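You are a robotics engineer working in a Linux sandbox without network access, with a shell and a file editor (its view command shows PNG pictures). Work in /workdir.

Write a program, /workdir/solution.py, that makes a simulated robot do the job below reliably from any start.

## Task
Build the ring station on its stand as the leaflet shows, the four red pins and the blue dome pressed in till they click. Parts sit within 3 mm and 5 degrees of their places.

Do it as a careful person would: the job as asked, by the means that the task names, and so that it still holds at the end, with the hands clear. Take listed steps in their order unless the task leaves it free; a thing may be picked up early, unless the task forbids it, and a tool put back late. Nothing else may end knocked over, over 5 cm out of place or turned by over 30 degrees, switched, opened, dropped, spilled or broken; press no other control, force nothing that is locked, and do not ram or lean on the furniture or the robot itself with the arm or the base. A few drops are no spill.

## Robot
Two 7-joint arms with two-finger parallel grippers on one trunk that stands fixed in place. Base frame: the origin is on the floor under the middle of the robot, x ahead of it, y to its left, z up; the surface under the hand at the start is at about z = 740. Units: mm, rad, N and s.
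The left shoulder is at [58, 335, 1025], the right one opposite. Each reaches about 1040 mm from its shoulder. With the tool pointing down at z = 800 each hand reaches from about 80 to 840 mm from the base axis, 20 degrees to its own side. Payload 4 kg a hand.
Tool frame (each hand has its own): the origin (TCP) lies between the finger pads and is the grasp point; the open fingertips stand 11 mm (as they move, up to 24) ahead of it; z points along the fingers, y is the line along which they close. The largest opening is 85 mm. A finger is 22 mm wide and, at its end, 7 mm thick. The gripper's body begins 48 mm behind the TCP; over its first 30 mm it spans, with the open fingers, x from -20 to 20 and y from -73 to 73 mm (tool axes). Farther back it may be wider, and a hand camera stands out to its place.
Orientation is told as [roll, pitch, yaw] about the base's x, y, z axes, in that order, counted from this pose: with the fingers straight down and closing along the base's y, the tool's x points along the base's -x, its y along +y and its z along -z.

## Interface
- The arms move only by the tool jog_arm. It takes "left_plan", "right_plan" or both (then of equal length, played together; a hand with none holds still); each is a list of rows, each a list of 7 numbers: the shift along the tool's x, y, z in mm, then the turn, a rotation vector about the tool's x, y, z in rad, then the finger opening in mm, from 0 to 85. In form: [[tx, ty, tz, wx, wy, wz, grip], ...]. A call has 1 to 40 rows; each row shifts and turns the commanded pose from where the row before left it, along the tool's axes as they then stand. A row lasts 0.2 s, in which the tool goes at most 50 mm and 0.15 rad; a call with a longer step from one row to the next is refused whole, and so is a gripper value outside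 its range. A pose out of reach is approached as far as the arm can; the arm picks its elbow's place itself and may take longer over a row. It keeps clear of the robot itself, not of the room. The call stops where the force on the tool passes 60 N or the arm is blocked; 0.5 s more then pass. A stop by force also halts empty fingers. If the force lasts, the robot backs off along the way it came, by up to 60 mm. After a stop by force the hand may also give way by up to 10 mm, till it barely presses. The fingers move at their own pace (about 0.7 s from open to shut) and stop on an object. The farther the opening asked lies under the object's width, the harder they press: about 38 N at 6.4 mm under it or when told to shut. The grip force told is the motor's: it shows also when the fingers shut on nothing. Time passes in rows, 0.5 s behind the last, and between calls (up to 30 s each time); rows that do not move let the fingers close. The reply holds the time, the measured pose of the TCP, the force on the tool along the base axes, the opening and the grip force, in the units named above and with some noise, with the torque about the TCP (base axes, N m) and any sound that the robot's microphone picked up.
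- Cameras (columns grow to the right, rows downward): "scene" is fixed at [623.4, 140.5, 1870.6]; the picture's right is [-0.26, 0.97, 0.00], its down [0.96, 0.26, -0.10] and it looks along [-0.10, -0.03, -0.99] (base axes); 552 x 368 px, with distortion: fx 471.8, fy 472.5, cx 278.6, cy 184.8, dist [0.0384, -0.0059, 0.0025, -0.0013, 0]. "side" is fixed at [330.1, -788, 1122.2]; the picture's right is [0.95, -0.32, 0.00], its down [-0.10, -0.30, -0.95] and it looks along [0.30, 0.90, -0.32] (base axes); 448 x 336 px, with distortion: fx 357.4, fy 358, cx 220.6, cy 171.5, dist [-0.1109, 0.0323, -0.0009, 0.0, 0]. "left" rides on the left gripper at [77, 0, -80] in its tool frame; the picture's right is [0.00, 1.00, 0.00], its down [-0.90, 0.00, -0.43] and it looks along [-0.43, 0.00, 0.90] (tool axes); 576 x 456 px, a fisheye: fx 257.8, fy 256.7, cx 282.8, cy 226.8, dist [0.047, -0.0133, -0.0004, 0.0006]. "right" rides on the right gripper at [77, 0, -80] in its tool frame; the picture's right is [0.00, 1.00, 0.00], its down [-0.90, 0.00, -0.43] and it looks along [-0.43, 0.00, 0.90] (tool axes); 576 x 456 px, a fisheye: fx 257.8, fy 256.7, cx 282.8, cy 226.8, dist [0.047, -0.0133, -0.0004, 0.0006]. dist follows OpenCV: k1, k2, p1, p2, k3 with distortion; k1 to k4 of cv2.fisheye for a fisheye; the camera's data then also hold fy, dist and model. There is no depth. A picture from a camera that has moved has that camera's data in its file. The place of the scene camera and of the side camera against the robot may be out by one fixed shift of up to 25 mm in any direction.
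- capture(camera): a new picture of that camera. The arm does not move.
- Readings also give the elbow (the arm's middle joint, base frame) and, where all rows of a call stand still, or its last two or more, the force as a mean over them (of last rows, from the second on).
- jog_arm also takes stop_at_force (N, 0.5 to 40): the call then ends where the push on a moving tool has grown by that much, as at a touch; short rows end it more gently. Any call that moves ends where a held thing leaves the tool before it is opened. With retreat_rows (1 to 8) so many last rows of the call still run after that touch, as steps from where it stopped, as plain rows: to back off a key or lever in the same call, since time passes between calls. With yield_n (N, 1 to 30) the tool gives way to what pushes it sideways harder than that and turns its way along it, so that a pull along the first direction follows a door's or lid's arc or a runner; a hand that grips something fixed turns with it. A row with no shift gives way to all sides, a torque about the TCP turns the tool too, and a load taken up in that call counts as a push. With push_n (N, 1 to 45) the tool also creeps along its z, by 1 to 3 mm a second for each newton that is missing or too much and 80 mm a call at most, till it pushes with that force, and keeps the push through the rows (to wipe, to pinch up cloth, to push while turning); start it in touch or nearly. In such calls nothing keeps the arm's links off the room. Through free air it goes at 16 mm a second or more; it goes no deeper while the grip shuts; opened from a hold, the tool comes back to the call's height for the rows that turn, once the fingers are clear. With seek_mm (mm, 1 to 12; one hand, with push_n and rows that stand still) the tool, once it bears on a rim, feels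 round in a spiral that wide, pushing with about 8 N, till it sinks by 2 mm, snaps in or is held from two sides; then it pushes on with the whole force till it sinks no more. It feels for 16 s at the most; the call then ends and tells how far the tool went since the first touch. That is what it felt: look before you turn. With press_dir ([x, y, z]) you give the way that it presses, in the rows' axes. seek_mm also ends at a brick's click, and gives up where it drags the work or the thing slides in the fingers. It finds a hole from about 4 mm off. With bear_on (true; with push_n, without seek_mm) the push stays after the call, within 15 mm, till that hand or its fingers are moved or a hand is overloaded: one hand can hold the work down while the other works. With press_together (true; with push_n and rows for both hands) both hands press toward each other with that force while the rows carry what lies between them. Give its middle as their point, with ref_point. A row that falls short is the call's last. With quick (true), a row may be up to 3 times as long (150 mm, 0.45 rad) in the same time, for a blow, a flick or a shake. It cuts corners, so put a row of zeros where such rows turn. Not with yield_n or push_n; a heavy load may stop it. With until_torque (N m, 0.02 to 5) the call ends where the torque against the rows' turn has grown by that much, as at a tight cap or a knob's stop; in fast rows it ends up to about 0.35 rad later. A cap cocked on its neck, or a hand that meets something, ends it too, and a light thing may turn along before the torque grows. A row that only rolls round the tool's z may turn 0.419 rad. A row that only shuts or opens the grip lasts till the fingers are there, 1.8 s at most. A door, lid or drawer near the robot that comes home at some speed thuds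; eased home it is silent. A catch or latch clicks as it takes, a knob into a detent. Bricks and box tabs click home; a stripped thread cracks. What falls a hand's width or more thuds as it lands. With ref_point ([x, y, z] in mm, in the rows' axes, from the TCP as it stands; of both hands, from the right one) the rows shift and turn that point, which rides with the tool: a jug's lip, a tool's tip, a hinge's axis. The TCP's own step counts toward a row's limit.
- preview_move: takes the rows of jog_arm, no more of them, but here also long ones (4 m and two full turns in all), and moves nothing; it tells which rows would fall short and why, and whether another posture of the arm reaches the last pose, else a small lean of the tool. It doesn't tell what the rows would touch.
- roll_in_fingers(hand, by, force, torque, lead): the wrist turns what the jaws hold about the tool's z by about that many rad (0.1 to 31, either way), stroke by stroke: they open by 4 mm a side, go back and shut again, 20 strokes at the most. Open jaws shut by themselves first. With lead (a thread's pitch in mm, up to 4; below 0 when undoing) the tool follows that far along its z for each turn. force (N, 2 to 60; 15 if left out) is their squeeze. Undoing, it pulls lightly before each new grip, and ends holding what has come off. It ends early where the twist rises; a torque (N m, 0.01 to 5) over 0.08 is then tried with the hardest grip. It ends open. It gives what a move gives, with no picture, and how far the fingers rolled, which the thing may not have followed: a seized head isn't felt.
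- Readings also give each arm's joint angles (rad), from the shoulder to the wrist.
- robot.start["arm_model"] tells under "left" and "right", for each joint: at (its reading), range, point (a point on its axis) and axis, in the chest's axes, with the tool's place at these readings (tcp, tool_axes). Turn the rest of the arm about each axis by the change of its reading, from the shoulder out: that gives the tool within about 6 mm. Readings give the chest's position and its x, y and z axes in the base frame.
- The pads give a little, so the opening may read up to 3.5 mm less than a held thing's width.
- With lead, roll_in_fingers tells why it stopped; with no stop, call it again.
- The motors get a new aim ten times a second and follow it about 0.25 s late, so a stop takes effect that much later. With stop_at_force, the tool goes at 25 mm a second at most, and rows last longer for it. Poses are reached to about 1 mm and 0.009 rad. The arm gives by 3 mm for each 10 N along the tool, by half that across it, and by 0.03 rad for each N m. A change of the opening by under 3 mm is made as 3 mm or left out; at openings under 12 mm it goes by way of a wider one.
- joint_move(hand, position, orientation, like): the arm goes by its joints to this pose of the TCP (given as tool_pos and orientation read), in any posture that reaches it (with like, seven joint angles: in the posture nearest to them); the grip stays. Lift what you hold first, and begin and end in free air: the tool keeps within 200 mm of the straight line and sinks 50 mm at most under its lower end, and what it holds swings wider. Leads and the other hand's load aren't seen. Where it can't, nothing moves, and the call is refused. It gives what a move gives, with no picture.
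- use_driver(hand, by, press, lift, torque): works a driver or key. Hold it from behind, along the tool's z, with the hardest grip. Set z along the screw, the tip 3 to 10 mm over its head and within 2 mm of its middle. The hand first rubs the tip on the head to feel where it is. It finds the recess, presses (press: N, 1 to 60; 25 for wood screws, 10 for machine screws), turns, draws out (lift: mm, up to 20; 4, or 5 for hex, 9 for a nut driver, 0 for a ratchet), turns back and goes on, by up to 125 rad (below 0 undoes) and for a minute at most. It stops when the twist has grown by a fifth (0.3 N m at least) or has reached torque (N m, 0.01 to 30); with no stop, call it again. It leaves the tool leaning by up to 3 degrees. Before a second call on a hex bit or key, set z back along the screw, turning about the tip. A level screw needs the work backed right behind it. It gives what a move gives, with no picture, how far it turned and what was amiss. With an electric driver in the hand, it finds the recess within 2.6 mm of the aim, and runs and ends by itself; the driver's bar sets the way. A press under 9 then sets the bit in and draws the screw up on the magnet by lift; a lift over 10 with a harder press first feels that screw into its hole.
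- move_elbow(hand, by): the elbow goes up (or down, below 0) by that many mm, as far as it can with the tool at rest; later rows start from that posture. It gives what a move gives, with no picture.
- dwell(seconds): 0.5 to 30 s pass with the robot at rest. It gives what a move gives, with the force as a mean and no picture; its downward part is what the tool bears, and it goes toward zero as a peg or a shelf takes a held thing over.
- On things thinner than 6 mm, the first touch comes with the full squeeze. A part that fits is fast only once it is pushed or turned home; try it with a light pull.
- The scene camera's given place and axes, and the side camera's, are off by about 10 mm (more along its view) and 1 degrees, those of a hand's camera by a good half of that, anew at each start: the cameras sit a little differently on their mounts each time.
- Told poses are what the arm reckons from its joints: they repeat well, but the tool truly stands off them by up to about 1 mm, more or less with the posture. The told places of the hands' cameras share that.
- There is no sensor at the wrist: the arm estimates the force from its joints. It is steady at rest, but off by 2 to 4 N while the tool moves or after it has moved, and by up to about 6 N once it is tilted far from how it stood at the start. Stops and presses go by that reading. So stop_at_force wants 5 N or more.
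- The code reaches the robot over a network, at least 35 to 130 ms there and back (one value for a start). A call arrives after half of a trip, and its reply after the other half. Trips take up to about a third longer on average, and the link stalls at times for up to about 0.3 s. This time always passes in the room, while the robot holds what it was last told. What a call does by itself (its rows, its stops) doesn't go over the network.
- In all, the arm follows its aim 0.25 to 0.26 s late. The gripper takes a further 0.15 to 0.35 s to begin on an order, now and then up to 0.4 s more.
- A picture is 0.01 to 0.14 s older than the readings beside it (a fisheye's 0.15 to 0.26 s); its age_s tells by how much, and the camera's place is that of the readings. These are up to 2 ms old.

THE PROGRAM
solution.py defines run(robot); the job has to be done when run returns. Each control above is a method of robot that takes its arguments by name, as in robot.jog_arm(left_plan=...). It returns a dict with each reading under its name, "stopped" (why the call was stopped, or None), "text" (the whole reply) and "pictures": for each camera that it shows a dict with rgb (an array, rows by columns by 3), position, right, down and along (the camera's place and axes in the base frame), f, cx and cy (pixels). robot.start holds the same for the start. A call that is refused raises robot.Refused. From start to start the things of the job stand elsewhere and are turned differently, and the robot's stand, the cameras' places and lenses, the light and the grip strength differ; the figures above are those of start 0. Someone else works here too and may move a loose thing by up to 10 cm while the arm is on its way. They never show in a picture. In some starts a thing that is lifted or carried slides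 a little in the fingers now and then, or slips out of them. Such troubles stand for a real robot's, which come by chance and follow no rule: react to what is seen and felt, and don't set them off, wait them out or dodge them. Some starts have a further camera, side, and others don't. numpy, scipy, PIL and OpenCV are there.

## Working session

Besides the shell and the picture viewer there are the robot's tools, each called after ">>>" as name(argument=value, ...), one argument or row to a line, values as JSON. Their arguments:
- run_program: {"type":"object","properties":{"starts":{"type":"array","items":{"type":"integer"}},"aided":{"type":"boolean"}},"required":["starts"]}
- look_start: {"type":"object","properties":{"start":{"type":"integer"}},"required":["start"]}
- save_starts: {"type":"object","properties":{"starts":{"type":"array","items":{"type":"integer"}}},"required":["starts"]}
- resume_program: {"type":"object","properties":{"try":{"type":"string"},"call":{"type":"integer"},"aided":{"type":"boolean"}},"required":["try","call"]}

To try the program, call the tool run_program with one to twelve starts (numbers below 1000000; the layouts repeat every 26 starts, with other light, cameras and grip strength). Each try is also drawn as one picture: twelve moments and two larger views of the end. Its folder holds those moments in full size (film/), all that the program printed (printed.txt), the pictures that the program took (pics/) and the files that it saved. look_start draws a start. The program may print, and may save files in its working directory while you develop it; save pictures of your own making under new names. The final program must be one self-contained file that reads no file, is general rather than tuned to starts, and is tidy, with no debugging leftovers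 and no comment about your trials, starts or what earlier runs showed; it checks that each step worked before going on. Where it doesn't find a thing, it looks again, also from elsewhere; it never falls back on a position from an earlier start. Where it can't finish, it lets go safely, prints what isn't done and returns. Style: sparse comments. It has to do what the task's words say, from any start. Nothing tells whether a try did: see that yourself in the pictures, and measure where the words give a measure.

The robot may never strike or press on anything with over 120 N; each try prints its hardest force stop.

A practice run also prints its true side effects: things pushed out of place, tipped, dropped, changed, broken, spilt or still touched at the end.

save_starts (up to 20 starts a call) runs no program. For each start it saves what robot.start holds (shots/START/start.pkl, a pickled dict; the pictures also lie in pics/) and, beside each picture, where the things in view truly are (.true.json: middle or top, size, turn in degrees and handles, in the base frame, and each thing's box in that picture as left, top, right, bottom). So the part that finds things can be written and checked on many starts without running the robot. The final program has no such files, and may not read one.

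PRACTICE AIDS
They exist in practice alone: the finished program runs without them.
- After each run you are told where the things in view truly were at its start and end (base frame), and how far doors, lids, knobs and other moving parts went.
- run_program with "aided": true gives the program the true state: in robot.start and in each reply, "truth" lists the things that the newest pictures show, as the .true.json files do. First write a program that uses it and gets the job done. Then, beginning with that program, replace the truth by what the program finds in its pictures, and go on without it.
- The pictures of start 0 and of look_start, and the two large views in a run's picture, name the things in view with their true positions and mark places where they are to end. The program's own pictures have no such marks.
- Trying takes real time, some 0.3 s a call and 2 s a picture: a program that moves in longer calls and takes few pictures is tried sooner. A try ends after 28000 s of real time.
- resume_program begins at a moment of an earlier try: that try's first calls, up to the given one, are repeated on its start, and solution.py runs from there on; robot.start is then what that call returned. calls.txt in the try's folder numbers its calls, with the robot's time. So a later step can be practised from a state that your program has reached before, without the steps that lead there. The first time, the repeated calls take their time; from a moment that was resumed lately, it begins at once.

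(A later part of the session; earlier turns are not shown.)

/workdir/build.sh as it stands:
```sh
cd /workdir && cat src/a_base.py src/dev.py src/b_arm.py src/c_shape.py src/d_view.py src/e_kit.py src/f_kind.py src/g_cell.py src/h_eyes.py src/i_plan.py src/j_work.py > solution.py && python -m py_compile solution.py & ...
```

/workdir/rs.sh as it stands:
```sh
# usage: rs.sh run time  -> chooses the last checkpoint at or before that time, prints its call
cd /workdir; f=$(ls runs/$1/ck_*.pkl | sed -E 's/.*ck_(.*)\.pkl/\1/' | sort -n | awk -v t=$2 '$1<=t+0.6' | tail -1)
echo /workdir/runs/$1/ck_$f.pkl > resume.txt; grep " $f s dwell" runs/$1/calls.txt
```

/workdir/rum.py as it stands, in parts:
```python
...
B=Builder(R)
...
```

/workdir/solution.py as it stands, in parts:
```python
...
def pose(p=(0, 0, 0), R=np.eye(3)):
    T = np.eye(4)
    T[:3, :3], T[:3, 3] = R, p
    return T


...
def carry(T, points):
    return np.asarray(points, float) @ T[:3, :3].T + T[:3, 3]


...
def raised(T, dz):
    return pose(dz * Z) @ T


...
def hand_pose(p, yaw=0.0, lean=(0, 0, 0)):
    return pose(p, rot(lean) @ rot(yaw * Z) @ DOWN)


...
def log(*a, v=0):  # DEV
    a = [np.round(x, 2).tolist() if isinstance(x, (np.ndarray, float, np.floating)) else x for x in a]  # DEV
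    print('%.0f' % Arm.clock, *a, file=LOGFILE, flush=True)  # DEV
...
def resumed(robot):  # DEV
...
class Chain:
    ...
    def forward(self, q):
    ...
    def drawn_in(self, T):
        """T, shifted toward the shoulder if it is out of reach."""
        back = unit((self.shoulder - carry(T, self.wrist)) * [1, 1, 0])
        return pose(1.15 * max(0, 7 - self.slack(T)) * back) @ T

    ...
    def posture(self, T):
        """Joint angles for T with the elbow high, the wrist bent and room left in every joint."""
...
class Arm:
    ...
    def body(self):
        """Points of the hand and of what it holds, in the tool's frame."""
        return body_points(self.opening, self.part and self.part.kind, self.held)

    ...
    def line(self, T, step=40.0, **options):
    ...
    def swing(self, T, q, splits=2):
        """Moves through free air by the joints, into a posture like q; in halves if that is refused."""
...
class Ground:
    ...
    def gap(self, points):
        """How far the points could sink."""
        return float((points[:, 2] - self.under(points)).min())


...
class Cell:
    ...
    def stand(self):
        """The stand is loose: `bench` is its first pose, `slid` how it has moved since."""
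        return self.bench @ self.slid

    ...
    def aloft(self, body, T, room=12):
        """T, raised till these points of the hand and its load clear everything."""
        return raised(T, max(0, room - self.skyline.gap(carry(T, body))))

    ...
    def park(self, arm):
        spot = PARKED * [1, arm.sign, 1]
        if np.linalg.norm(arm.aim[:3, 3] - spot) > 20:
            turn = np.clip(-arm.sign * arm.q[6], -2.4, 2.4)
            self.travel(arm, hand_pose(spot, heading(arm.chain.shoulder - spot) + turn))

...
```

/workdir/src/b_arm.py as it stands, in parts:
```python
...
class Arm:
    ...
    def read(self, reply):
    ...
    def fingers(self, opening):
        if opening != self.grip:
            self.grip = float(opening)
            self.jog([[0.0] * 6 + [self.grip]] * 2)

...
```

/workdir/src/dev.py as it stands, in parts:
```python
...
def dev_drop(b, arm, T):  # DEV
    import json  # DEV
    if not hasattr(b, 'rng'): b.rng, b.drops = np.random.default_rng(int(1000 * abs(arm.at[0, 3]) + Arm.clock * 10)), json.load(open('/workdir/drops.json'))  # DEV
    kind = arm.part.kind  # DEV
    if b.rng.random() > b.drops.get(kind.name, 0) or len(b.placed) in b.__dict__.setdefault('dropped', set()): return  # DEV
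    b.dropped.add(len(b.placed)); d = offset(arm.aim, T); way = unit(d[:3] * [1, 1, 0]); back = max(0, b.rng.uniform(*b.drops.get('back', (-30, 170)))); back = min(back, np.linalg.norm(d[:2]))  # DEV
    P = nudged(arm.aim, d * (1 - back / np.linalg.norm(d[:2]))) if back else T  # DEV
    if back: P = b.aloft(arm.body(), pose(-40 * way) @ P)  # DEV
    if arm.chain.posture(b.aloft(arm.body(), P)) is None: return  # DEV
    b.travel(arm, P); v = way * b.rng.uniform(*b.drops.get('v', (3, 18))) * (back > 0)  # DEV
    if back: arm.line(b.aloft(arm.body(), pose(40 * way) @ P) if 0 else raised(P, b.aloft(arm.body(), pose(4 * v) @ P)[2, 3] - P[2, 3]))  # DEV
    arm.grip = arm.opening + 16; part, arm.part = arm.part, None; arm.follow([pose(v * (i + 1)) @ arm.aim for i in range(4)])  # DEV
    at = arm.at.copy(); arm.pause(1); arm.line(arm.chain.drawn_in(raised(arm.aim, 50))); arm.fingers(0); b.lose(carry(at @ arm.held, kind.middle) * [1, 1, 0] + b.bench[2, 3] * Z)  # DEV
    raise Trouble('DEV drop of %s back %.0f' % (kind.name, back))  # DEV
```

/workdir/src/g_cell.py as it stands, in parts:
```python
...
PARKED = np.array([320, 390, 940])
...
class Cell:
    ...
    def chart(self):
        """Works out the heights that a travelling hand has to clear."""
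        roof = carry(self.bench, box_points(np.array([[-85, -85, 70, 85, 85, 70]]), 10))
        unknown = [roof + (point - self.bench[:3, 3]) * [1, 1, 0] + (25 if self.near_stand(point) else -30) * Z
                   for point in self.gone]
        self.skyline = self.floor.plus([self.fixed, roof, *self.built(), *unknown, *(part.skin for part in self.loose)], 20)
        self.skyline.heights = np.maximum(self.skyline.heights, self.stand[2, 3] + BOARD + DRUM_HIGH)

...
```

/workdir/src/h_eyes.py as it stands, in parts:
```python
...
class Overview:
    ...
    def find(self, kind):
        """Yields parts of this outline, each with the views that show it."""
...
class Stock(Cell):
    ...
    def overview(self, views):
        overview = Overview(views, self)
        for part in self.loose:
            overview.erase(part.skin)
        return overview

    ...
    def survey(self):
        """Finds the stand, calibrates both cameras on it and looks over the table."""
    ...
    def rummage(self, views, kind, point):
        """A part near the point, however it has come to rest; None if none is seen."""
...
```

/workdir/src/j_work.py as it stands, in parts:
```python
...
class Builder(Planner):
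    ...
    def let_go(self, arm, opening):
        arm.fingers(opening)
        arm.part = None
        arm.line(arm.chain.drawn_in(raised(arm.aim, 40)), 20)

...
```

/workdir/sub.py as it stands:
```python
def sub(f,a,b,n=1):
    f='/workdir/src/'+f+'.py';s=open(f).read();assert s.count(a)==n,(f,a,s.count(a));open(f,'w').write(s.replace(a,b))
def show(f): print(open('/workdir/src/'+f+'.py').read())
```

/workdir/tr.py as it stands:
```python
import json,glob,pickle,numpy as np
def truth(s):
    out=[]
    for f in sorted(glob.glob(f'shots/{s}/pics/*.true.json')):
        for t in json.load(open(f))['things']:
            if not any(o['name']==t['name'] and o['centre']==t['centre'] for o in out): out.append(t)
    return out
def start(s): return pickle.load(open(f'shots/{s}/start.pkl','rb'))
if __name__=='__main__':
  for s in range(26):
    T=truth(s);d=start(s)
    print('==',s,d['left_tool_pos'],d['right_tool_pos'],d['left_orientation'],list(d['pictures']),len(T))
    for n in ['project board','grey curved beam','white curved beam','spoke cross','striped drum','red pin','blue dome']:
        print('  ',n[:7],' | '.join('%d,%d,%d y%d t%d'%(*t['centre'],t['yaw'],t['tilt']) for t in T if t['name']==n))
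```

```bash
cd /workdir; awk '$1>=597 && $1<=660' runs/023_start118/log.txt | grep -E "refused|detour|travel|TROUBLE" | sed 's/ it found no way there; nothing moved//; s/, / /g' | cut -c1-150 | head -30; awk '$2>=598 && $2<=650' runs/023_start118/calls.txt | cut -c1-130 | head -40; python - <<'EOF'
exec(open('/workdir/rum.py').read())
print(B.arms[0].chain.limit.T, np.linalg.norm(B.arms[0].chain.wrist))
EOF
```

```text
638 refused 2 [1.21 0.54 0.78 1.71 2.39 -0.28 0.2] [0.17 0.67 0.0 1.44 -0.89 1.6 2.09]
638 refused 1 [1.21 0.54 0.78 1.71 2.39 -0.28 0.2] [0.69 0.6 0.39 1.58 0.75 0.66 1.14]
638 refused 0 [1.21 0.54 0.78 1.71 2.39 -0.28 0.2] [0.95 0.57 0.59 1.64 1.57 0.19 0.67]
638 travel failed left False [1.21 0.54 0.78 1.71 2.39 -0.28 0.2] [0.17 0.67 0.0 1.44 -0.89 1.6 2.09] None
638 detour left [434.46 19.63 839.72]
638 refused 2 [1.21 0.54 0.78 1.71 2.39 -0.28 0.2] [0.13 0.25 0.0 1.86 -0.0 1.03 -0.13]
638 refused 1 [1.21 0.54 0.78 1.71 2.39 -0.28 0.2] [0.67 0.39 0.39 1.79 1.2 0.37 0.03]
641 refused 0 [0.94 0.47 0.59 1.75 1.82 0.04 0.09] [0.67 0.39 0.39 1.79 1.2 0.37 0.03]
643 refused 2 [1.34 0.58 1.35 1.56 2.14 -0.47 -0.4] [0.17 0.76 0.0 1.51 -0.89 1.5 2.21]
643 refused 1 [1.34 0.58 1.35 1.56 2.14 -0.47 -0.4] [0.76 0.67 0.67 1.53 0.62 0.51 0.9]
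643 refused 0 [1.34 0.58 1.35 1.56 2.14 -0.47 -0.4] [1.05 0.62 1.01 1.54 1.38 0.02 0.25]
643 travel failed left False [1.34 0.58 1.35 1.56 2.14 -0.47 -0.4] [0.17 0.76 0.0 1.51 -0.89 1.5 2.21] None
643 TROUBLE found no way to a pose
646 refused 2 [1.34 0.58 1.5 1.33 2.26 -0.73 -0.57] [0.17 0.79 0.0 1.52 -0.89 1.47 2.25]
646 refused 1 [1.34 0.58 1.5 1.33 2.26 -0.73 -0.57] [0.76 0.69 0.75 1.42 0.68 0.37 0.84]
649 refused 0 [1.02 0.61 1.06 1.37 1.5 -0.14 0.14] [0.76 0.69 0.75 1.42 0.68 0.37 0.84]
649 travel failed left False [1.02 0.61 1.06 1.37 1.5 -0.14 0.14] [0.17 0.79 0.0 1.52 -0.89 1.47 2.25] None
649 detour left [434.46 19.63 839.28]
649 refused 2 [1.02 0.61 1.06 1.37 1.5 -0.14 0.14] [0.13 0.25 0.0 1.86 -0.0 1.03 -0.13]
649 refused 1 [1.02 0.61 1.06 1.37 1.5 -0.14 0.14] [0.58 0.43 0.53 1.62 0.75 0.45 0.01]
649 refused 0 [1.02 0.61 1.06 1.37 1.5 -0.14 0.14] [0.8 0.52 0.8 1.5 1.12 0.15 0.07]
651 refused 2 [1.06 0.7 1.43 1.1 1.96 -0.49 -0.54] [0.17 0.78 0.0 1.52 -0.89 1.49 2.23]
651 refused 1 [1.06 0.7 1.43 1.1 1.96 -0.49 -0.54] [0.62 0.74 0.72 1.31 0.53 0.5 0.84]
651 refused 0 [1.06 0.7 1.43 1.1 1.96 -0.49 -0.54] [0.84 0.72 1.07 1.21 1.25 0.0 0.15]
651 travel failed left False [1.06 0.7 1.43 1.1 1.96 -0.49 -0.54] [0.17 0.78 0.0 1.52 -0.89 1.49 2.23] None
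651 TROUBLE found no way to a pose
654 refused 2 [0.92 0.7 1.52 0.77 2.05 -0.74 -0.8] [0.17 0.79 0.0 1.52 -0.89 1.47 2.25]
654 refused 1 [0.92 0.7 1.52 0.77 2.05 -0.74 -0.8] [0.55 0.75 0.76 1.15 0.58 0.37 0.73]
654 refused 0 [0.92 0.7 1.52 0.77 2.05 -0.74 -0.8] [0.73 0.72 1.14 0.96 1.31 -0.19 -0.04]
654 travel failed left False [0.92 0.7 1.52 0.77 2.05 -0.74 -0.8] [0.17 0.79 0.0 1.52 -0.89 1.47 2.25] None
295 615.2 s jog_arm
296 616.4 s jog_arm
297 624.4 s joint_move
298 625.4 s jog_arm
299 626.5 s dwell
300 626.5 s capture
301 627.5 s jog_arm
302 633.7 s jog_arm
303 635.2 s jog_arm
304 637.5 s jog_arm
305 640.8 s joint_move
306 642.7 s jog_arm
307 644.5 s dwell
308 645.8 s jog_arm
309 649.2 s joint_move
[[-3.05 -2.2  -3.05  0.03 -3.05 -2.04 -3.05]
 [ 3.05  2.2   3.05  2.53  3.05  2.04  3.05]] 309.5002512898405
```

```bash
cd /workdir; cat > /tmp/e10.py <<'EOF'
import sys,re;sys.path.insert(0,'/workdir')
from sub import sub
sub('g_cell','''    def travel(self, arm, T, detour=True):''','''    def lifted(self, arm, room=12):
        """The hand's pose, raised clear of what stands on the table."""
        return raised(arm.aim, np.clip(room - self.skyline.gap(carry(arm.aim, arm.body())), 0, 180))

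    def regroup(self, arm):
        """Brings the hand to open air, in the usual posture."""
        hub = hand_pose([450, self.stand[1, 3] / 2 + 230 * arm.sign, 980], np.pi)
        usual = arm.chain.posture(hub)
        arm.line(self.lifted(arm, 40))
        if arm.swing(hub, usual, 2 * (arm.q[5] > 0.3)):
            return
        arm.line(pose(hub[:3, 3] + [30, 0, 40], arm.aim[:3, :3]))
        bent = np.r_[arm.q[:5], max(arm.q[5], 0.5), arm.q[6]]
        log('regroup', arm.q, arm.at[:3, 3])  # DEV
        arm.swing(arm.chain.forward(bent)[0], bent)
        arm.swing(hub, usual, 3)

    def travel(self, arm, T, detour=True):''')
sub('g_cell','''        ends = [self.aloft(body, arm.aim), self.aloft(body, T)]''','''        ends = [self.lifted(arm), self.aloft(body, T)]''')
sub('g_cell','''            if goal is None or start is None:
                break
''','''            if goal is None or start is None or arm.q[5] < 0:
                break
''')
sub('g_cell','''        hub = hand_pose([430, self.stand[1, 3] / 2 + 230 * arm.sign, 960], np.pi)
        arm.line(self.aloft(body, arm.aim, 40))
        arm.swing(hub, arm.chain.posture(hub))
        self.travel(arm, T, False)''','''        self.regroup(arm)
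        self.travel(arm, T, False)''')
sub('j_work','''            arm.line(arm.chain.drawn_in(self.aloft(arm.body(), arm.aim)), 15)''','''            arm.line(arm.chain.drawn_in(self.lifted(arm)), 15)''')
sub('b_arm','''q[5] > 0.3 and abs''','''q[5] > 0.42 and abs''')
EOF
python /tmp/e10.py; sh build.sh; sh rs.sh 023_start118 600; cat >> solution.py <<'EOF'


def run(robot):
    b = resumed(robot); arm = b.arms[0]; arm.read(robot.start); arm.aim = arm.at.copy(); arm.grip = 0
    print(arm.q, arm.at[:3, 3])
    b.park(arm); print('parked', arm.q, arm.at[:3, 3])
    for q in ([0.3, 0.3, 0.3, 1.5, 2.6, -0.9, 1.0], [-0.3, 0.5, 0, 1.3, -2.4, -0.6, -2.0], [0.2, 0.6, -0.5, 1.2, 2.9, -1.2, 0]):
        q = np.array(q); T = arm.chain.forward(q)[0]
        pre = np.r_[q[:5], 0.5, q[6]]
        print(T[:3, 3], T[:3, 2], arm.swing(arm.chain.forward(pre)[0], pre, 3), arm.swing(T, q), arm.q)
        try: b.park(arm); print('parked', arm.q, arm.at[:3, 3])
        except Trouble as e: print(e)
EOF
echo '{}' > drops.json
```

```text
2003 solution.py
261 526.2 s dwell
```

>>> resume_program(
  try="023_start118",
  call=304,
)

```text
start 118: the program ran to its end; ended at 726 s after 16 calls; force stops 0; side effects: none; picture: runs/024_start118/film.png
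truly, at the start (base frame, mm): grey curved beam middle [527.0, 327.0, 755.0], turned 176.0 degrees; white curved beam middle [557.0, -160.0, 756.0], turned 87.0 degrees; grey curved beam middle [632.0, 338.0, 755.0], turned 82.0 degrees; white curved beam middle [532.0, 165.0, 756.0], turned 102.0 degrees; grey curved beam middle [548.0, 501.0, 755.0], turned 79.0 degrees; white curved beam middle [708.0, -78.0, 756.0], turned 165.0 degrees; grey curved beam middle [781.0, 293.0, 755.0], turned -93.0 degrees; white curved beam middle [854.0, -217.0, 753.0], turned -36.0 degrees; spoke cross middle [782.0, 497.0, 756.0], turned -50.0 degrees; striped drum middle [710.0, 360.0, 762.0], turned -99.0 degrees; red pin middle [492.0, -218.0, 747.0], turned 151.0 degrees; red pin middle [662.0, -231.0, 756.0], turned 108.0 degrees; red pin middle [505.0, -168.0, 747.0], turned -112.0 degrees; red pin middle [635.0, -365.0, 747.0], turned 84.0 degrees; blue dome middle [605.0, -315.0, 760.0], turned 93.0 degrees; project board middle [678.0, 100.0, 762.0], turned -90.0 degrees
truly, at the end (base frame, mm): grey curved beam middle [624.0, 51.0, 787.0], turned 135.0 degrees; white curved beam middle [557.0, -160.0, 756.0], turned 87.0 degrees; grey curved beam middle [458.0, 15.0, 758.0], turned 173.0 degrees; white curved beam middle [532.0, 165.0, 756.0], turned 102.0 degrees; grey curved beam middle [722.0, 149.0, 787.0], turned -45.0 degrees; white curved beam middle [708.0, -78.0, 756.0], turned 165.0 degrees; grey curved beam middle [624.0, 149.0, 787.0], turned 45.0 degrees; white curved beam middle [854.0, -217.0, 753.0], turned -36.0 degrees; spoke cross middle [782.0, 497.0, 756.0], turned -50.0 degrees; striped drum middle [710.0, 360.0, 762.0], turned -99.0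 degrees; red pin middle [492.0, -218.0, 747.0], turned 151.0 degrees; red pin middle [662.0, -231.0, 756.0], turned 108.0 degrees; red pin middle [505.0, -168.0, 747.0], turned -112.0 degrees; red pin middle [635.0, -365.0, 747.0], turned 84.0 degrees; blue dome middle [605.0, -315.0, 760.0], turned 93.0 degrees
[ 1.199  0.538  0.775  1.712  2.4   -0.278  0.188] [ 612.8  -42.8 1015.7]
parked [-0.11   0.047  0.129  2.194 -0.01   0.901  0.197] [320.7 389.7 940.3]
[ 630.95181341  189.12589951 1103.91466983] [ 0.45851497 -0.33918335 -0.82141438] True True [ 0.283  0.297  0.276  1.501  2.615 -0.895  0.988]
parked [-0.187  0.045  0.049  2.194 -0.005  0.902  0.986] [319.6 390.  940.6]
[ 720.1366618   657.03081242 1139.1985788 ] [ 0.56465135  0.57398941 -0.59304967] True True [-0.283  0.499  0.024  1.3   -2.416 -0.597 -1.99 ]
parked [-0.133  0.044  0.105  2.199 -0.007  0.895 -1.986] [319.7 390.2 940. ]
[ 496.99063257  -63.58098822 1058.80014234] [-0.11042111 -0.50288124 -0.85727506] True True [ 0.241  0.585 -0.417  1.201  2.843 -1.213  0.038]
parked [-0.124  0.044  0.11   2.197 -0.005  0.899  0.037] [320.2 389.6 940.3]
```

```bash
cd /workdir; sh build.sh; cat sim.py | head -40; for r in 117 119 120; do echo "== $r"; grep -E "TROUBLE|seated|unstack|far|detour|regroup" runs/023_start$r/log.txt | sed -E "s/curved //g; s/TROUBLE/T/; s/DEV drop of/DROP/" | cut -c1-70 | tr '\n' ';'; echo; done
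```

```text
2003 solution.py
from devlib import *
from tr import *
g=load('a_base','dev','b_arm','c_shape','d_view','e_kit','f_kind','g_cell','h_eyes','i_plan');globals().update(g)
from scipy.optimize import minimize
np.set_printoptions(suppress=True,precision=2,linewidth=170)
class R: pass
NAMES=['grey curved beam','white curved beam','red pin','spoke cross','striped drum','blue dome']
def world(s):
    r=R();r.start=start(s);c=Planner(r);T=truth(s)
    b=[t for t in T if t['name']=='project board']
    if b:st=np.array(b[0]['centre'][:2])-[5,0]
    else:c.locate_stand();st=np.round((c.stand[:2,3]-[23,0])/50)*50+[23,0]
    c.settle_on(pose([*st,761.7]))
    if s==21:T.append(dict(name='red pin',centre=[758,-385,756],yaw=175,tilt=90))
    if s==7:T.append(dict(name='red pin',centre=[757,-235,756],yaw=188,tilt=90))
    for k,n in zip(c.kinds,NAMES):
        sk=k.shape.skin;mid=(sk.min(0)+sk.max(0))/2
        for t in T:
            if t['name']!=n:continue
            best=None;tilt=np.radians(abs(t['tilt']-(90 if k.paint==RED else 0)))
            for az in (np.arange(24)*TURN/24 if tilt else [0]):
                Rm=rot(polar(tilt,az))@rot(np.radians(t['yaw']+90)*Z)@k.lying[:3,:3]
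                P=pose(np.array(t['centre'],float)-Rm@mid,Rm);gap=c.floor.gap(carry(P,sk))
                if best is None or gap>best[0]:best=(gap,P)
            c.loose.append(Part(k,raised(best[1],-best[0])))
    return c
if __name__=='__main__':
  g['log']=lambda *a:None
  for s in map(int,sys.argv[1:]):
    c=world(s);out=[];t0=time.time()
    for k in c.kinds:
        line=''
        for n in range(12):
            if not c.vacant(k):break
            try:pick,end=c.plan(k)
            except Trouble as e: line+=' FAIL'+str([p.middle.round() for p in c.loose if p.kind is k]);break
            p=pick.site.part;p.pose=end.site.pose@end.turn@inv(pick.turn);final=end.site.pose[2,3]>c.stand[2,3]+10
            if final:p.pose=inv(c.stand)@raised(p.pose,-k.proud);c.loose.remove(p);c.placed.append(p)
            line+=' %s%s%.0f'%(pick.arm.side[0],'' if final else '*',pick.cost+pick.grasp.cost+end.cost)+('(%d w%.0f)'%(k.grasps.index(pick.grasp),pick.grasp.width) if pick.grasp.makeshift else '')
        out.append(k.name.split()[-1][:3]+line)
== 117
152 T the grey beam does not lie as expected;492 detour left [459.41, -150.83, 821.22];502 T found no way to a pose;509 detour left [459.41, -150.83, 821.22];522 T found no way to a pose;694 detour right [546.97, 23.95, 866.27];897 T DROP drum back 12;923 unstack spoke cross;1098 T DROP spoke cross back 92;1245 T DROP blue dome back 84;
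== 119
212 T DROP grey beam back 15;468 T DROP white beam back 19;1530 T DROP red pin back 27;1729 T DROP red pin back 56;1785 detour left [478.86, -99.35, 825.22];1794 T found no way to a pose;1801 detour left [478.86, -99.35, 825.22];1811 T found no way to a pose;2132 T DROP spoke cross back 66;2273 T DROP drum back 44;2395 T DROP blue dome back 91;
== 120
433 T DROP white beam back 62;483 T the white beam does not lie as expected;1384 T DROP red pin back 83;1421 detour left [412.85, -111.74, 812.24];1435 T found no way to a pose;1448 detour left [412.85, -111.74, 812.24];1456 T found no way to a pose;1464 detour left [412.85, -111.74, 812.24];1473 T found no way to a pose;1486 detour left [408.11, -120.68, 804.72];1494 T found no way to a pose;1522 detour right [535.07, -101.9, 867.94];1650 T the red pin went past its hole;1829 T the drum does not lie as expected;
```

```bash
cd /workdir; f(){ awk -v a=$2 -v b=$3 '$1>=a && $1<=b' runs/$1/log.txt | grep -vE "rummage| hand | stand |miss|mirrored|step|feel" | sed -E 's/ it found no way there; nothing moved//; s/curved //; s/([0-9]\.[0-9])[0-9]([],])/\1\2/g; s/, / /g' | cut -c1-175; }; f 023_start117 470 545; echo; f 023_start120 1409 1436;  echo; f 023_start119 1756 1795; echo; f 023_start119 240 1300 | grep -E "plan|found" | sed -E 's/from.*tilt//' | tr '\n' ';' | sed 's/grey beam/g/g; s/white beam/w/g; s/plan //g; s/found //g; s/cost //g' | cut -c1-1500
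```

```text
481  placed 0.81 [0.0 0.1 -0.1 -0.0 -0.8 0.4]
483 plan red pin left cost 0.65 g 9 from [480.6 -127.6 776.1] [0.3 0.4 -0.8] 25.75 to [588.1 134.4 833.0] [-0.4 -0.7 -0.5] tilt 1.57
486 refused 2 [0.4 0.7 0.2 1.1 -0.2 1.2 -0.2] [1.1 1.0 0.0 0.7 0.5 1.5 -2.0]
490 refused 1 [0.8 0.9 0.1 0.9 0.1 1.4 -1.1] [1.1 1.0 0.0 0.7 0.5 1.5 -2.0]
492 refused 0 [0.9 1.0 0.1 0.8 0.3 1.4 -1.6] [1.1 1.0 0.0 0.7 0.5 1.5 -2.0]
492 travel failed left False [0.9 1.0 0.1 0.8 0.3 1.4 -1.6] [1.1 1.0 0.0 0.7 0.5 1.5 -2.0] None
492 detour left [459.4 -150.8 821.2]
497 refused 2 [0.1 0.2 -0.0 1.8 0.0 1.0 -0.2] [1.1 1.1 0.0 0.8 0.5 1.4 -2.1]
500 refused 1 [0.6 0.7 0.0 1.3 0.2 1.2 -1.1] [1.1 1.1 0.0 0.8 0.5 1.4 -2.1]
502 refused 0 [0.9 0.9 0.0 1.0 0.4 1.3 -1.6] [1.1 1.1 0.0 0.8 0.5 1.4 -2.1]
502 travel failed left False [0.9 0.9 0.0 1.0 0.4 1.3 -1.6] [1.1 1.1 0.0 0.8 0.5 1.4 -2.1] None
502 TROUBLE found no way to a pose
507 plan red pin left cost 0.65 g 9 from [480.6 -127.6 776.1] [0.3 0.4 -0.8] 25.75 to [588.1 134.4 833.0] [-0.4 -0.7 -0.5] tilt 1.57
509 travel failed left True [1.1 1.1 0.1 0.8 0.4 1.4 -2.0] [1.1 1.1 0.0 0.8 0.5 1.4 -2.1] None
509 detour left [459.4 -150.8 821.2]
516 refused 2 [0.1 0.2 -0.0 1.8 0.0 1.0 -0.2] [1.1 1.1 0.0 0.8 0.5 1.4 -2.1]
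519 refused 1 [0.6 0.7 0.0 1.3 0.2 1.2 -1.1] [1.1 1.1 0.0 0.8 0.5 1.4 -2.1]
522 refused 0 [0.9 0.9 0.0 1.0 0.4 1.3 -1.6] [1.1 1.1 0.0 0.8 0.5 1.4 -2.1]
522 travel failed left False [0.9 0.9 0.0 1.0 0.4 1.3 -1.6] [1.1 1.1 0.0 0.8 0.5 1.4 -2.1] None
522 TROUBLE found no way to a pose
527 plan red pin right cost 0.69 g 6 from [504.0 -309.9 776.4] [-0.4 -0.3 -0.8] 25.75 to [668.7 89.4 833.0] [0.8 0.2 -0.5] tilt 1.57
545  took [-3.0 -2.1 -1.8] opening 13.6 31.9 [-0.2 1.9 1.9]

1410 truth [('red pin' [455.0 -176.0 747.0] -160.0 90) ('red pin' [668.0 -117.0 796.0] -177.0 0) ('red pin' [689.0 -6.0 796.0] 171.0 0) ('red pin' [439.0 -62.0 747.0] -28.0 90
1410 found red pin [434.6 -70.6 746.1] 0.0
1410 plan red pin left cost 0.69 g 9 from [427.3 -84.3 766.8] [0.2 0.5 -0.8] 25.75 to [566.8 -3.1 832.7] [0.4 0.7 -0.5] tilt 1.57
1421 travel failed left True [1.0 1.1 -0.2 0.9 0.6 1.5 -2.4] [1.1 1.1 0.0 0.9 0.4 1.4 -2.3] None
1421 detour left [412.8 -111.7 812.2]
1429 refused 2 [0.2 0.2 -0.0 1.8 0.0 1.0 -0.3] [1.1 1.1 0.0 0.9 0.4 1.4 -2.3]
1433 refused 1 [0.7 0.7 0.0 1.3 0.2 1.2 -1.3] [1.1 1.1 0.0 0.9 0.4 1.4 -2.3]
1435 refused 0 [0.9 0.9 0.0 1.1 0.3 1.3 -1.8] [1.1 1.1 0.0 0.9 0.4 1.4 -2.3]
1435 travel failed left False [0.9 0.9 0.0 1.1 0.3 1.3 -1.8] [1.1 1.1 0.0 0.9 0.4 1.4 -2.3] None
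1435 TROUBLE found no way to a pose

1767 truth [('red pin' [690.0 43.0 796.0] -108.0 0) ('red pin' [668.0 -68.0 796.0] -66.0 0) ('red pin' [515.0 -45.0 772.0] -19.0 180)]
1767 found red pin [515.4 -44.8 764.1] 1.56
1767 plan red pin left cost 5.88 g 72 from [503.9 -61.7 793.9] [0.4 0.6 -0.5] 16.97 to [383.9 -27.8 767.2] [0.2 0.4 -0.8] tilt 0.0
1778 refused 2 [0.2 0.0 0.4 2.1 -0.0 0.9 -1.2] [1.1 1.3 0.0 0.6 0.7 1.7 0.9]
1782 refused 1 [0.6 0.6 0.2 1.4 0.4 1.3 -0.1] [1.1 1.3 0.0 0.6 0.7 1.7 0.9]
1785 refused 0 [0.9 0.9 0.1 1.0 0.6 1.5 0.3] [1.1 1.3 0.0 0.6 0.7 1.7 0.9]
1785 travel failed left False [0.9 0.9 0.1 1.0 0.6 1.5 0.3] [1.1 1.3 0.0 0.6 0.7 1.7 0.9] None
1785 detour left [478.8 -99.3 825.2]
1789 refused 2 [0.2 0.2 0.0 1.8 -0.0 1.1 -0.2] [1.1 1.3 0.0 0.6 0.7 1.7 0.9]
1792 refused 1 [0.7 0.7 -0.0 1.2 0.4 1.4 0.3] [1.1 1.3 0.0 0.6 0.7 1.7 0.9]
1794 refused 0 [0.9 1.0 -0.0 0.9 0.6 1.6 0.6] [1.1 1.3 0.0 0.6 0.7 1.7 0.9]
1794 travel failed left False [0.9 1.0 -0.0 0.9 0.6 1.6 0.6] [1.1 1.3 0.0 0.6 0.7 1.7 0.9] None
1794 TROUBLE found no way to a pose

242 g [618.8 107.7 765.3] 0.17;242 g left 0.34 g 0  0.0;300 g right 1.16 g 6  0.0;340 w right 0.11 g 0  0.0;372 w left 0.27 g 1  0.0;406 w right 0.25 g 1  0.0;447 w right 0.66 g 4  0.0;534 w [764.7 -76.4 756.8] 3.12;534 w right 16.18 g 768  1.5;649 w [421.8 52.8 750.0] 3.0;649 w left 14.72 g 148  1.5;724 w [360.9 -90.3 755.6] 1.57;724 w left 12.38 g 120  1.07;796 w [366.1 -8.1 747.2] 3.03;796 w left 17.08 g 896  1.81;870 w [379.7 -129.1 755.7] 1.57;870 w right 14.38 g 122  1.07;935 w [385.9 8.4 755.7] 1.56;935 w left 16.33 g 488  1.07;1008 w [381.0 -127.4 755.6] 1.56;1008 w right 16.36 g 488  1.07;1077 w [377.2 9.4 755.3] 1.57;1077 w right 18.4 g 489  1.07;1159 w [382.9 1.9 755.3] 1.58;1159 w left 18.38 g 122  1.07;1226 w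 [370.3 -14.2 755.1] 1.57;1226 w left 20.37 g 489  1.07;1292 w [373.3 -130.1 755.8] 1.56;1292 w right 20.42 g 470  1.07;
```

```bash
cd /workdir; export OMP_NUM_THREADS=1; (python sim.py 0 1 2 3 4 5 6 7 8 9 10 11 12 > /tmp/a.txt 2>&1 & python sim.py 13 14 15 16 17 18 19 20 21 22 23 24 25 > /tmp/b.txt 2>&1; wait); cat /tmp/a.txt /tmp/b.txt | cut -c1-150
```

```text
0 10s bea l0 l0 l0 l3 | bea r0 l1 r1 r*3 l0 | pin r1 r*0 l1 r*3(88 w46) r1 r*3(154 w43) r1 | cro l1 | dru l0 | dom r0
1 6s bea l0 r0 l1 r3 | bea l0 r1 r0 r*5 r2 | pin r1 r1 r1 r1 | cro l1 | dru l0 | dom r0
2 8s bea l0 l0 l0 l1 | bea l0 r0 r1 r*3 l1 | pin r1 r1 r*2 r1 r*2(26 w5) r1 | cro l1 | dru l1 | dom r0
3 8s bea l0 l0 l1 r1 | bea r0 r0 r0 r2 | pin r2 r*0 r1 r*2 l1 r*2(56 w46) l1 | cro l2 | dru l1 | dom r0
4 8s bea l0 l0 l3 l4 | bea l0 r0 r1 r3 | pin r1 l2 r*0 l1 r*0 l1 | cro l1 | dru l1 | dom l1
5 10s bea l0 l1 r2 l*1 l1 | bea r0 r0 r1 r*1 r2 | pin r2 r*2(45 w5) r1 r*3(112 w18) l1 r*3(124 w46) r1 | cro l1 | dru l0 | dom r0
6 5s bea l0 l0 l0 r1 | bea l0 r0 r1 r1 | pin r1 r1 r2 r2 | cro l1 | dru l0 | dom r0
7 7s bea l0 l0 l0 l1 | bea l0 l0 r0 l1 | pin r1 r4 r*0 l1 r*3(129 w46) l1 | cro l1 | dru l1 | dom l0
8 7s bea l0 l0 l1 l3 | bea r0 r1 l2 r*2 l0 | pin r1 r1 r*0 l1 r*3(124 w46) l1 | cro l1 | dru l0 | dom r0
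9 8s bea r0 r0 l0 l1 | bea r0 r0 r0 r1 | pin r1 r*1 l1 r*1 l1 r*2(57 w46) l1 | cro l1 | dru l0 | dom r0
10 7s bea l0 l0 l0 l1 | bea r0 r0 r1 r2 | pin r1 l*2(27 w5) l1 r1 r*2 r1 | cro l1 | dru l0 | dom l0
11 7s bea l0 l0 l0 l1 | bea l0 r0 r1 r1 | pin l1 r1 r*2(22 w5) r1 r*2(89 w46) l1 | cro l1 | dru l0 | dom r0
12 7s bea l0 l0 l0 l1 | bea l0 r0 l1 r1 | pin l1 r2 r*0 l1 r*3(129 w46) l1 | cro l1 | dru l0 | dom r0
13 9s bea l0 l1 l1 l3 | bea r0 r0 r1 l4 | pin l1 r*0 l1 r*0 l1 r*1 r1 | cro l1 | dru l0 | dom r0
14 7s bea l0 l0 l1 l3 | bea l0 l0 r3 r3 | pin l1 r1 r*0 l1 r*0 l1 | cro l2 | dru l0 | dom r0
15 7s bea l0 l0 l0 l2 | bea r0 l0 r0 r1 | pin r1 r1 r*2(42 w5) r1 r*2(56 w46) r1 | cro l1 | dru l0 | dom r0
16 8s bea l0 r0 l0 l1 | bea r0 r0 r0 r*2 r1 | pin r1 r1 r*2(20 w14) r1 r*2(32 w46) l1 | cro l1 | dru l0 | dom r0
17 7s bea l0 l0 l0 l1 | bea r0 r1 l1 r1 | pin r1 r1 r1 r*2(32 w46) l1 | cro l1 | dru l1 | dom r0
18 9s bea l0 l0 l0 l4 | bea r0 r0 r1 r*3 l0 | pin r1 r*0 r1 r*2(29 w46) r1 r*3(44 w13) r1 | cro l1 | dru l0 | dom r0
19 8s bea r0 l0 l0 l1 | bea r0 r0 r0 r1 | pin r1 r*2 r1 r*2(32 w46) l1 r*2(56 w46) l1 | cro l1 | dru l0 | dom r0
20 8s bea l0 l0 l0 r1 | bea l0 r0 r1 r*1 l1 | pin l1 r*0 l1 r*2(20 w14) l1 r*2(45 w5) l1 | cro l1 | dru l0 | dom l0
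21 9s bea l0 r0 l0 l1 | bea r0 r0 r0 l2 | pin r1 r*0 r1 r*2(31 w46) l1 r*3(129 w46) l1 | cro l1 | dru l0 | dom r0
22 8s bea l0 l0 l0 l0 | bea l0 l0 l0 r1 | pin r1 r*0 l1 r*2(27 w5) l1 r*3(124 w46) l1 | cro l1 | dru l0 | dom r0
23 8s bea l0 l0 l2 l3 | bea l0 r0 l2 l3 | pin l1 r4 r*2(52 w5) l1 r*4(171 w46) l1 | cro l1 | dru l0 | dom r1
24 9s bea l0 r0 l0 l1 | bea r0 r0 r2 r4 | pin r1 r*0 r1 r*1 l1 r*2(27 w5) l1 | cro l1 | dru l0 | dom r0
25 5s bea l0 l0 l0 l0 | bea l0 l0 l0 r0 | pin l1 l1 r1 r1 | cro l1 | dru l0 | dom r2
```

```bash
cd /workdir; cat > /tmp/e11.py <<'EOF'
import sys,re;sys.path.insert(0,'/workdir')
from sub import sub
sub('i_plan','''        if np.linalg.norm((T[:3, 3] - PARKED * [1, -arm.sign, 1])[:2]) < 240:
            return None
''','''        to_other_hand = carry(T, [0 * Z, arm.chain.wrist]) - PARKED * [1, -arm.sign, 1]
        if np.linalg.norm(to_other_hand[:, :2], axis=1).min() < 240:
            return None
''')
sub('j_work','''    def let_go(self, arm, opening):
        arm.fingers(opening)
        arm.part = None
        arm.line(arm.chain.drawn_in(raised(arm.aim, 40)), 20)
''','''    def let_go(self, arm, opening, way=Z):
        arm.fingers(opening)
        arm.part = None
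        arm.line(arm.chain.drawn_in(pose(40 * way) @ arm.aim), 20)
''')
sub('j_work','''        self.let_go(arm, 80 if high_up else end.opening + 4)
''','''        self.let_go(arm, 80 if high_up else end.opening + 4, -arm.aim[:3, 2])
''')
EOF
python /tmp/e11.py; sh build.sh; f(){ awk -v a=$2 -v b=$3 '$1>=a && $1<=b' runs/$1/log.txt | grep -vE "rummage|mirrored|step|refused|truth" | sed -E 's/curved //; s/([0-9]\.[0-9])[0-9]([],])/\1\2/g; s/, / /g' | cut -c1-155; }; f 023_start120 1495 1651; ls runs/023_start120/k* | awk -F_ '{t=$NF+0; if (t>=1590 && t<=1651) print}'; grep -E "refused 0" -B0 runs/02[03]_*/log.txt runs/018_*/log.txt | grep -v start118 | sed -E 's/ it found no way there; nothing moved//; s/([0-9]\.[0-9])[0-9]([],])/\1\2/g; s/, / /g' | cut -c6-130
```

```text
2004 solution.py
1499 plan red pin right cost 7.28 g 13 from [463.0 -201.7 767.1] [-0.2 0.6 -0.7] 18.75 to [538.9 -99.4 835.0] [0.6 0.1 -0.7] tilt 1.57
1521  feel 8 [0.1 -0.4 -0.5] [2.4 0.9 2.2] False
1522  took [-0.6 1.6 0.1] opening 13.5 28.8 [2.4 0.3 2.3]
1522 detour right [535.0 -101.9 867.9]
1546  hand 0.8 100 [0.3 0.1 0.4 -0.0 1.5 0.3]
1546  stand 0.65 1625 [-0.4 0.2 -0.3 -0.5 0.1 0.0]
1546  miss [-0.5 0.6 -46.6 -0.4 -1.5 0.4]
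1549  hand 0.79 88 [0.6 0.1 0.1 -0.0 1.9 0.3]
1549  stand 0.65 1448 [0.1 0.1 -0.2 -0.5 0.1 0.0]
1549  miss [0.5 0.2 -37.2 0.2 -0.7 -0.3]
1555  feel 8 [0.1 -0.3 -6.8] [1.1 0.6 2.8] True
1589  press right [0.0 0.0 -1.0] True 0.02 17.2
1592 plan red pin left cost 0.69 g 9 from [427.3 -84.3 766.8] [0.2 0.5 -0.8] 25.75 to [566.4 -2.8 832.7] [0.4 0.7 -0.5] tilt 1.57
1610  feel 8 [0.1 0.0 -0.1] [-2.1 1.4 0.5] False
1611  took [1.8 1.6 -0.3] opening 13.5 28.8 [-1.4 2.0 0.3]
1626  hand 0.8 102 [-0.2 -0.0 -0.2 0.0 -1.5 0.0]
1626  stand 0.64 1328 [0.1 -0.2 0.6 -0.0 -0.0 0.2]
1626  miss [-0.1 -0.9 -46.7 -0.8 0.4 0.1]
1629  hand 0.79 102 [-0.1 -0.0 -0.3 0.0 -1.5 -0.0]
1629  stand 0.64 1251 [0.0 -0.1 0.5 -0.1 -0.0 -0.0]
1629  miss [-0.3 0.0 -37.4 -0.9 0.5 0.0]
1632  feel 8 [0.0 0.4 -25.9] [-0.7 3.4 1.0] True
1637  wiggle [0.4 -0.7 -0.2] [-1.7 3.6 9.3] None
1639  hand 0.81 101 [-0.4 -0.0 -0.0 -0.0 -1.8 0.1]
1639  stand 0.63 1265 [0.2 0.2 0.6 -0.1 0.0 0.0]
1639  miss [0.5 0.1 -35.8 0.5 -0.3 -0.1]
1642  hand 0.79 101 [-0.2 -0.0 -0.2 -0.0 -1.3 0.1]
1642  stand 0.64 1288 [-0.1 -0.0 0.4 -0.1 0.0 -0.0]
1642  miss [-0.1 0.2 -37.9 0.6 0.2 -0.1]
1648  feel 8 [-0.6 -0.8 0.2] [-1.3 2.8 1.1] True
1650 TROUBLE the red pin went past its hole
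runs/023_start120/k105_pick_1605.jpg
runs/023_start120/k106_hand_1626.jpg
runs/023_start120/k107_hand_1629.jpg
runs/023_start120/k108_hand_1639.jpg
runs/023_start120/k109_hand_1642.jpg
020_start113/log.txt:1059 refused 0 [0.1 1.1 -0.0 0.3 -0.8 1.7 -1.6] [0.3 1.1 -0.0 0.3 -0.4 1.6 -0.8]

023_start117/log.txt:492 refused 0 [0.9 1.0 0.1 0.8 0.3 1.4 -1.6] [1.1 1.0 0.0 0.7 0.5 1.5 -2.0]

023_start117/log.txt:502 refused 0 [0.9 0.9 0.0 1.0 0.4 1.3 -1.6] [1.1 1.1 0.0 0.8 0.5 1.4 -2.1]

023_start117/log.txt:522 refused 0 [0.9 0.9 0.0 1.0 0.4 1.3 -1.6] [1.1 1.1 0.0 0.8 0.5 1.4 -2.1]



























023_start119/log.txt:1785 refused 0 [0.9 0.9 0.1 1.0 0.6 1.5 0.3] [1.1 1.3 0.0 0.6 0.7 1.7 0.9]

023_start119/log.txt:1794 refused 0 [0.9 1.0 -0.0 0.9 0.6 1.6 0.6] [1.1 1.3 0.0 0.6 0.7 1.7 0.9]

023_start119/log.txt:1811 refused 0 [0.9 1.0 -0.0 0.9 0.6 1.6 0.6] [1.1 1.3 0.0 0.6 0.7 1.7 0.9]

023_start120/log.txt:1435 refused 0 [0.9 0.9 0.0 1.1 0.3 1.3 -1.8] [1.1 1.1 0.0 0.9 0.4 1.4 -2.3]

023_start120/log.txt:1448 refused 0 [1.0 1.0 -0.0 1.0 0.4 1.4 0.1] [1.1 1.1 0.0 0.9 0.4 1.4 0.7]

023_start120/log.txt:1456 refused 0 [0.9 0.9 -0.0 1.1 0.3 1.3 0.5] [1.1 1.1 0.0 0.9 0.4 1.4 0.7]

023_start120/log.txt:1473 refused 0 [0.9 0.9 -0.0 1.1 0.3 1.3 0.5] [1.1 1.1 0.0 0.9 0.4 1.4 0.7]

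023_start120/log.txt:1494 refused 0 [0.9 1.0 -0.0 1.0 0.4 1.5 0.5] [1.2 1.2 0.0 0.7 0.5 1.7 0.7]
```

```bash
cd /workdir; cat > /tmp/e12.py <<'EOF'
import sys,re;sys.path.insert(0,'/workdir')
from sub import sub
sub('i_plan','''        if np.linalg.norm(to_other_hand[:, :2], axis=1).min() < 240:''','''        if (np.linalg.norm(to_other_hand[:, :2], axis=1) < [240, 200]).any():''')
sub('h_eyes','''            part = self.rummage(views, kind, point)
            if part and np''','''            part = self.rummage(views, kind, point) or next((part for part, _ in self.overview(views).find(kind)), None)
            if part and np''')
EOF
python /tmp/e12.py; sh build.sh; export OMP_NUM_THREADS=1; cat /tmp/a.txt /tmp/b.txt | grep -o '\*' | wc -l; (python sim.py 0 1 2 3 4 5 6 7 8 9 10 11 12 > /tmp/a.txt 2>&1 & python sim.py 13 14 15 16 17 18 19 20 21 22 23 24 25 > /tmp/b.txt 2>&1; wait); cat /tmp/a.txt /tmp/b.txt | grep -o '\*' | wc -l; cat /tmp/a.txt /tmp/b.txt | grep -E "FAIL|Error"; cat /tmp/a.txt /tmp/b.txt | grep -oE "w[0-9]+\)" | sort | uniq -c | tr '\n' ' '; grep -h "took" runs/02[03]_*/log.txt runs/018_*/log.txt | awk '{print int($7)}' | sort -n | uniq -c | tr '\n' ' '
```

```text
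2004 solution.py
65
66
      1 w13)       2 w14)       1 w18)       1 w43)      18 w46)       9 w5)       2 0       3 4       2 5      15 12      72 13      31 14      11 15     151 16       4 17       1 18      13 31       9 32      14 39       6 40       1 45       4 46 
```

```bash
cd /workdir; cat > /tmp/e13.py <<'EOF'
import sys,re;sys.path.insert(0,'/workdir')
from sub import sub
sub('j_work','''        if self.bench is None: self.survey()  # DEV
''','''        self.survey()
''')
sub('dev','''    b.chart(); return b  # DEV''','''    b.chart(); b.survey = lambda: None; return b  # DEV''')
sub('b_arm','''        except self.robot.Refused as why:
            log('refused', splits, why, self.q, q)  # DEV''','''        except self.robot.Refused:
            log('refused', splits, self.q, q)  # DEV''')
EOF
python /tmp/e13.py; cat > final.sh <<'EOF'
# writes the DEV-free program to $1 (default final.py)
cd /workdir; python - "${1:-final.py}" <<'PY'
import sys,re
parts=[]
for n in 'a_base b_arm c_shape d_view e_kit f_kind g_cell h_eyes i_plan j_work'.split():
    parts.append(''.join(l for l in open(f'src/{n}.py') if not l.rstrip().endswith('# DEV')).strip('\n'))
open(sys.argv[1],'w').write('\n\n\n'.join(parts)+'\n')
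PY
f=${1:-final.py}; python -m py_compile $f; python -m pyflakes $f; wc -l $f; grep -nE "DEV|log\(|keep\(|open\(" $f; awk 'length>120 {print FILENAME": "FNR": "length}' $f
EOF
sh final.sh; python -m pycodestyle --max-line-length=120 final.py 2>&1 | head -5; awk 'length>120' final.py
```

```text
1914 final.py
407:        red, green, blue = np.log(sample(self.rgb, pixels) + 8).T
final.py: 327: 123
final.py: 796: 151
final.py: 902: 127
final.py: 936: 124
final.py: 1263: 126
final.py: 1270: 123
final.py: 1366: 122
final.py: 1693: 125
final.py: 1697: 121
final.py: 1791: 125
python3.13: No module named pycodestyle
            np.c_[carry(T, shape.edges[:, :3]), shape.edges[:, 3:12] @ np.kron(np.eye(3), T[:3, :3].T), shape.edges[:, 12]]
    pinches = [(np.array([aside, 0, level]), Y, size[1]) for aside, level in ((0, held_at + 6), (-7, held_at + 6), (7, held_at + 6), (0, size[2] - 8))]
            far = max((Fit(views, shape, T, spread, (8, 5, 3)) for T in shifted_poses(views, shape, self.stand)), key=score_of)
        self.skyline = self.floor.plus([self.fixed, roof, *self.built(), *unknown, *(part.skin for part in self.loose)], 20)
        return [kind for kind in (cross, grey, drum, dome, pin) if self.missing(kind) or kind is grey and self.missing(white)]
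            holes = [max(hole_depth(views, part.pose, side * kind.pin_hole) for side in (1, -1)) for kind in (grey, white)]
            likely = ramp(buried.mean(), 0.4, 0.2) * ramp(support.gap(skin), 9, 4) * min(1, fit.count / (30 * len(views)))
                    both.gap(hand + share * shift) > 0 and stand.gap(skin + share * shift) > -4 for share in (0.3, 0.6, 1))):
        if shift.any() and self.feel(arm, pose(shift) @ arm.aim, 6) > 4 or self.feel(arm, raised(arm.aim, 50), 7, 3) > 6:
                options.append((lean + np.linalg.norm(arm.aim[:3, 3] - top) / 3000 + 0.1 * self.snags["press", arm], arm, T))
python3.13: No module named pyflakes
```

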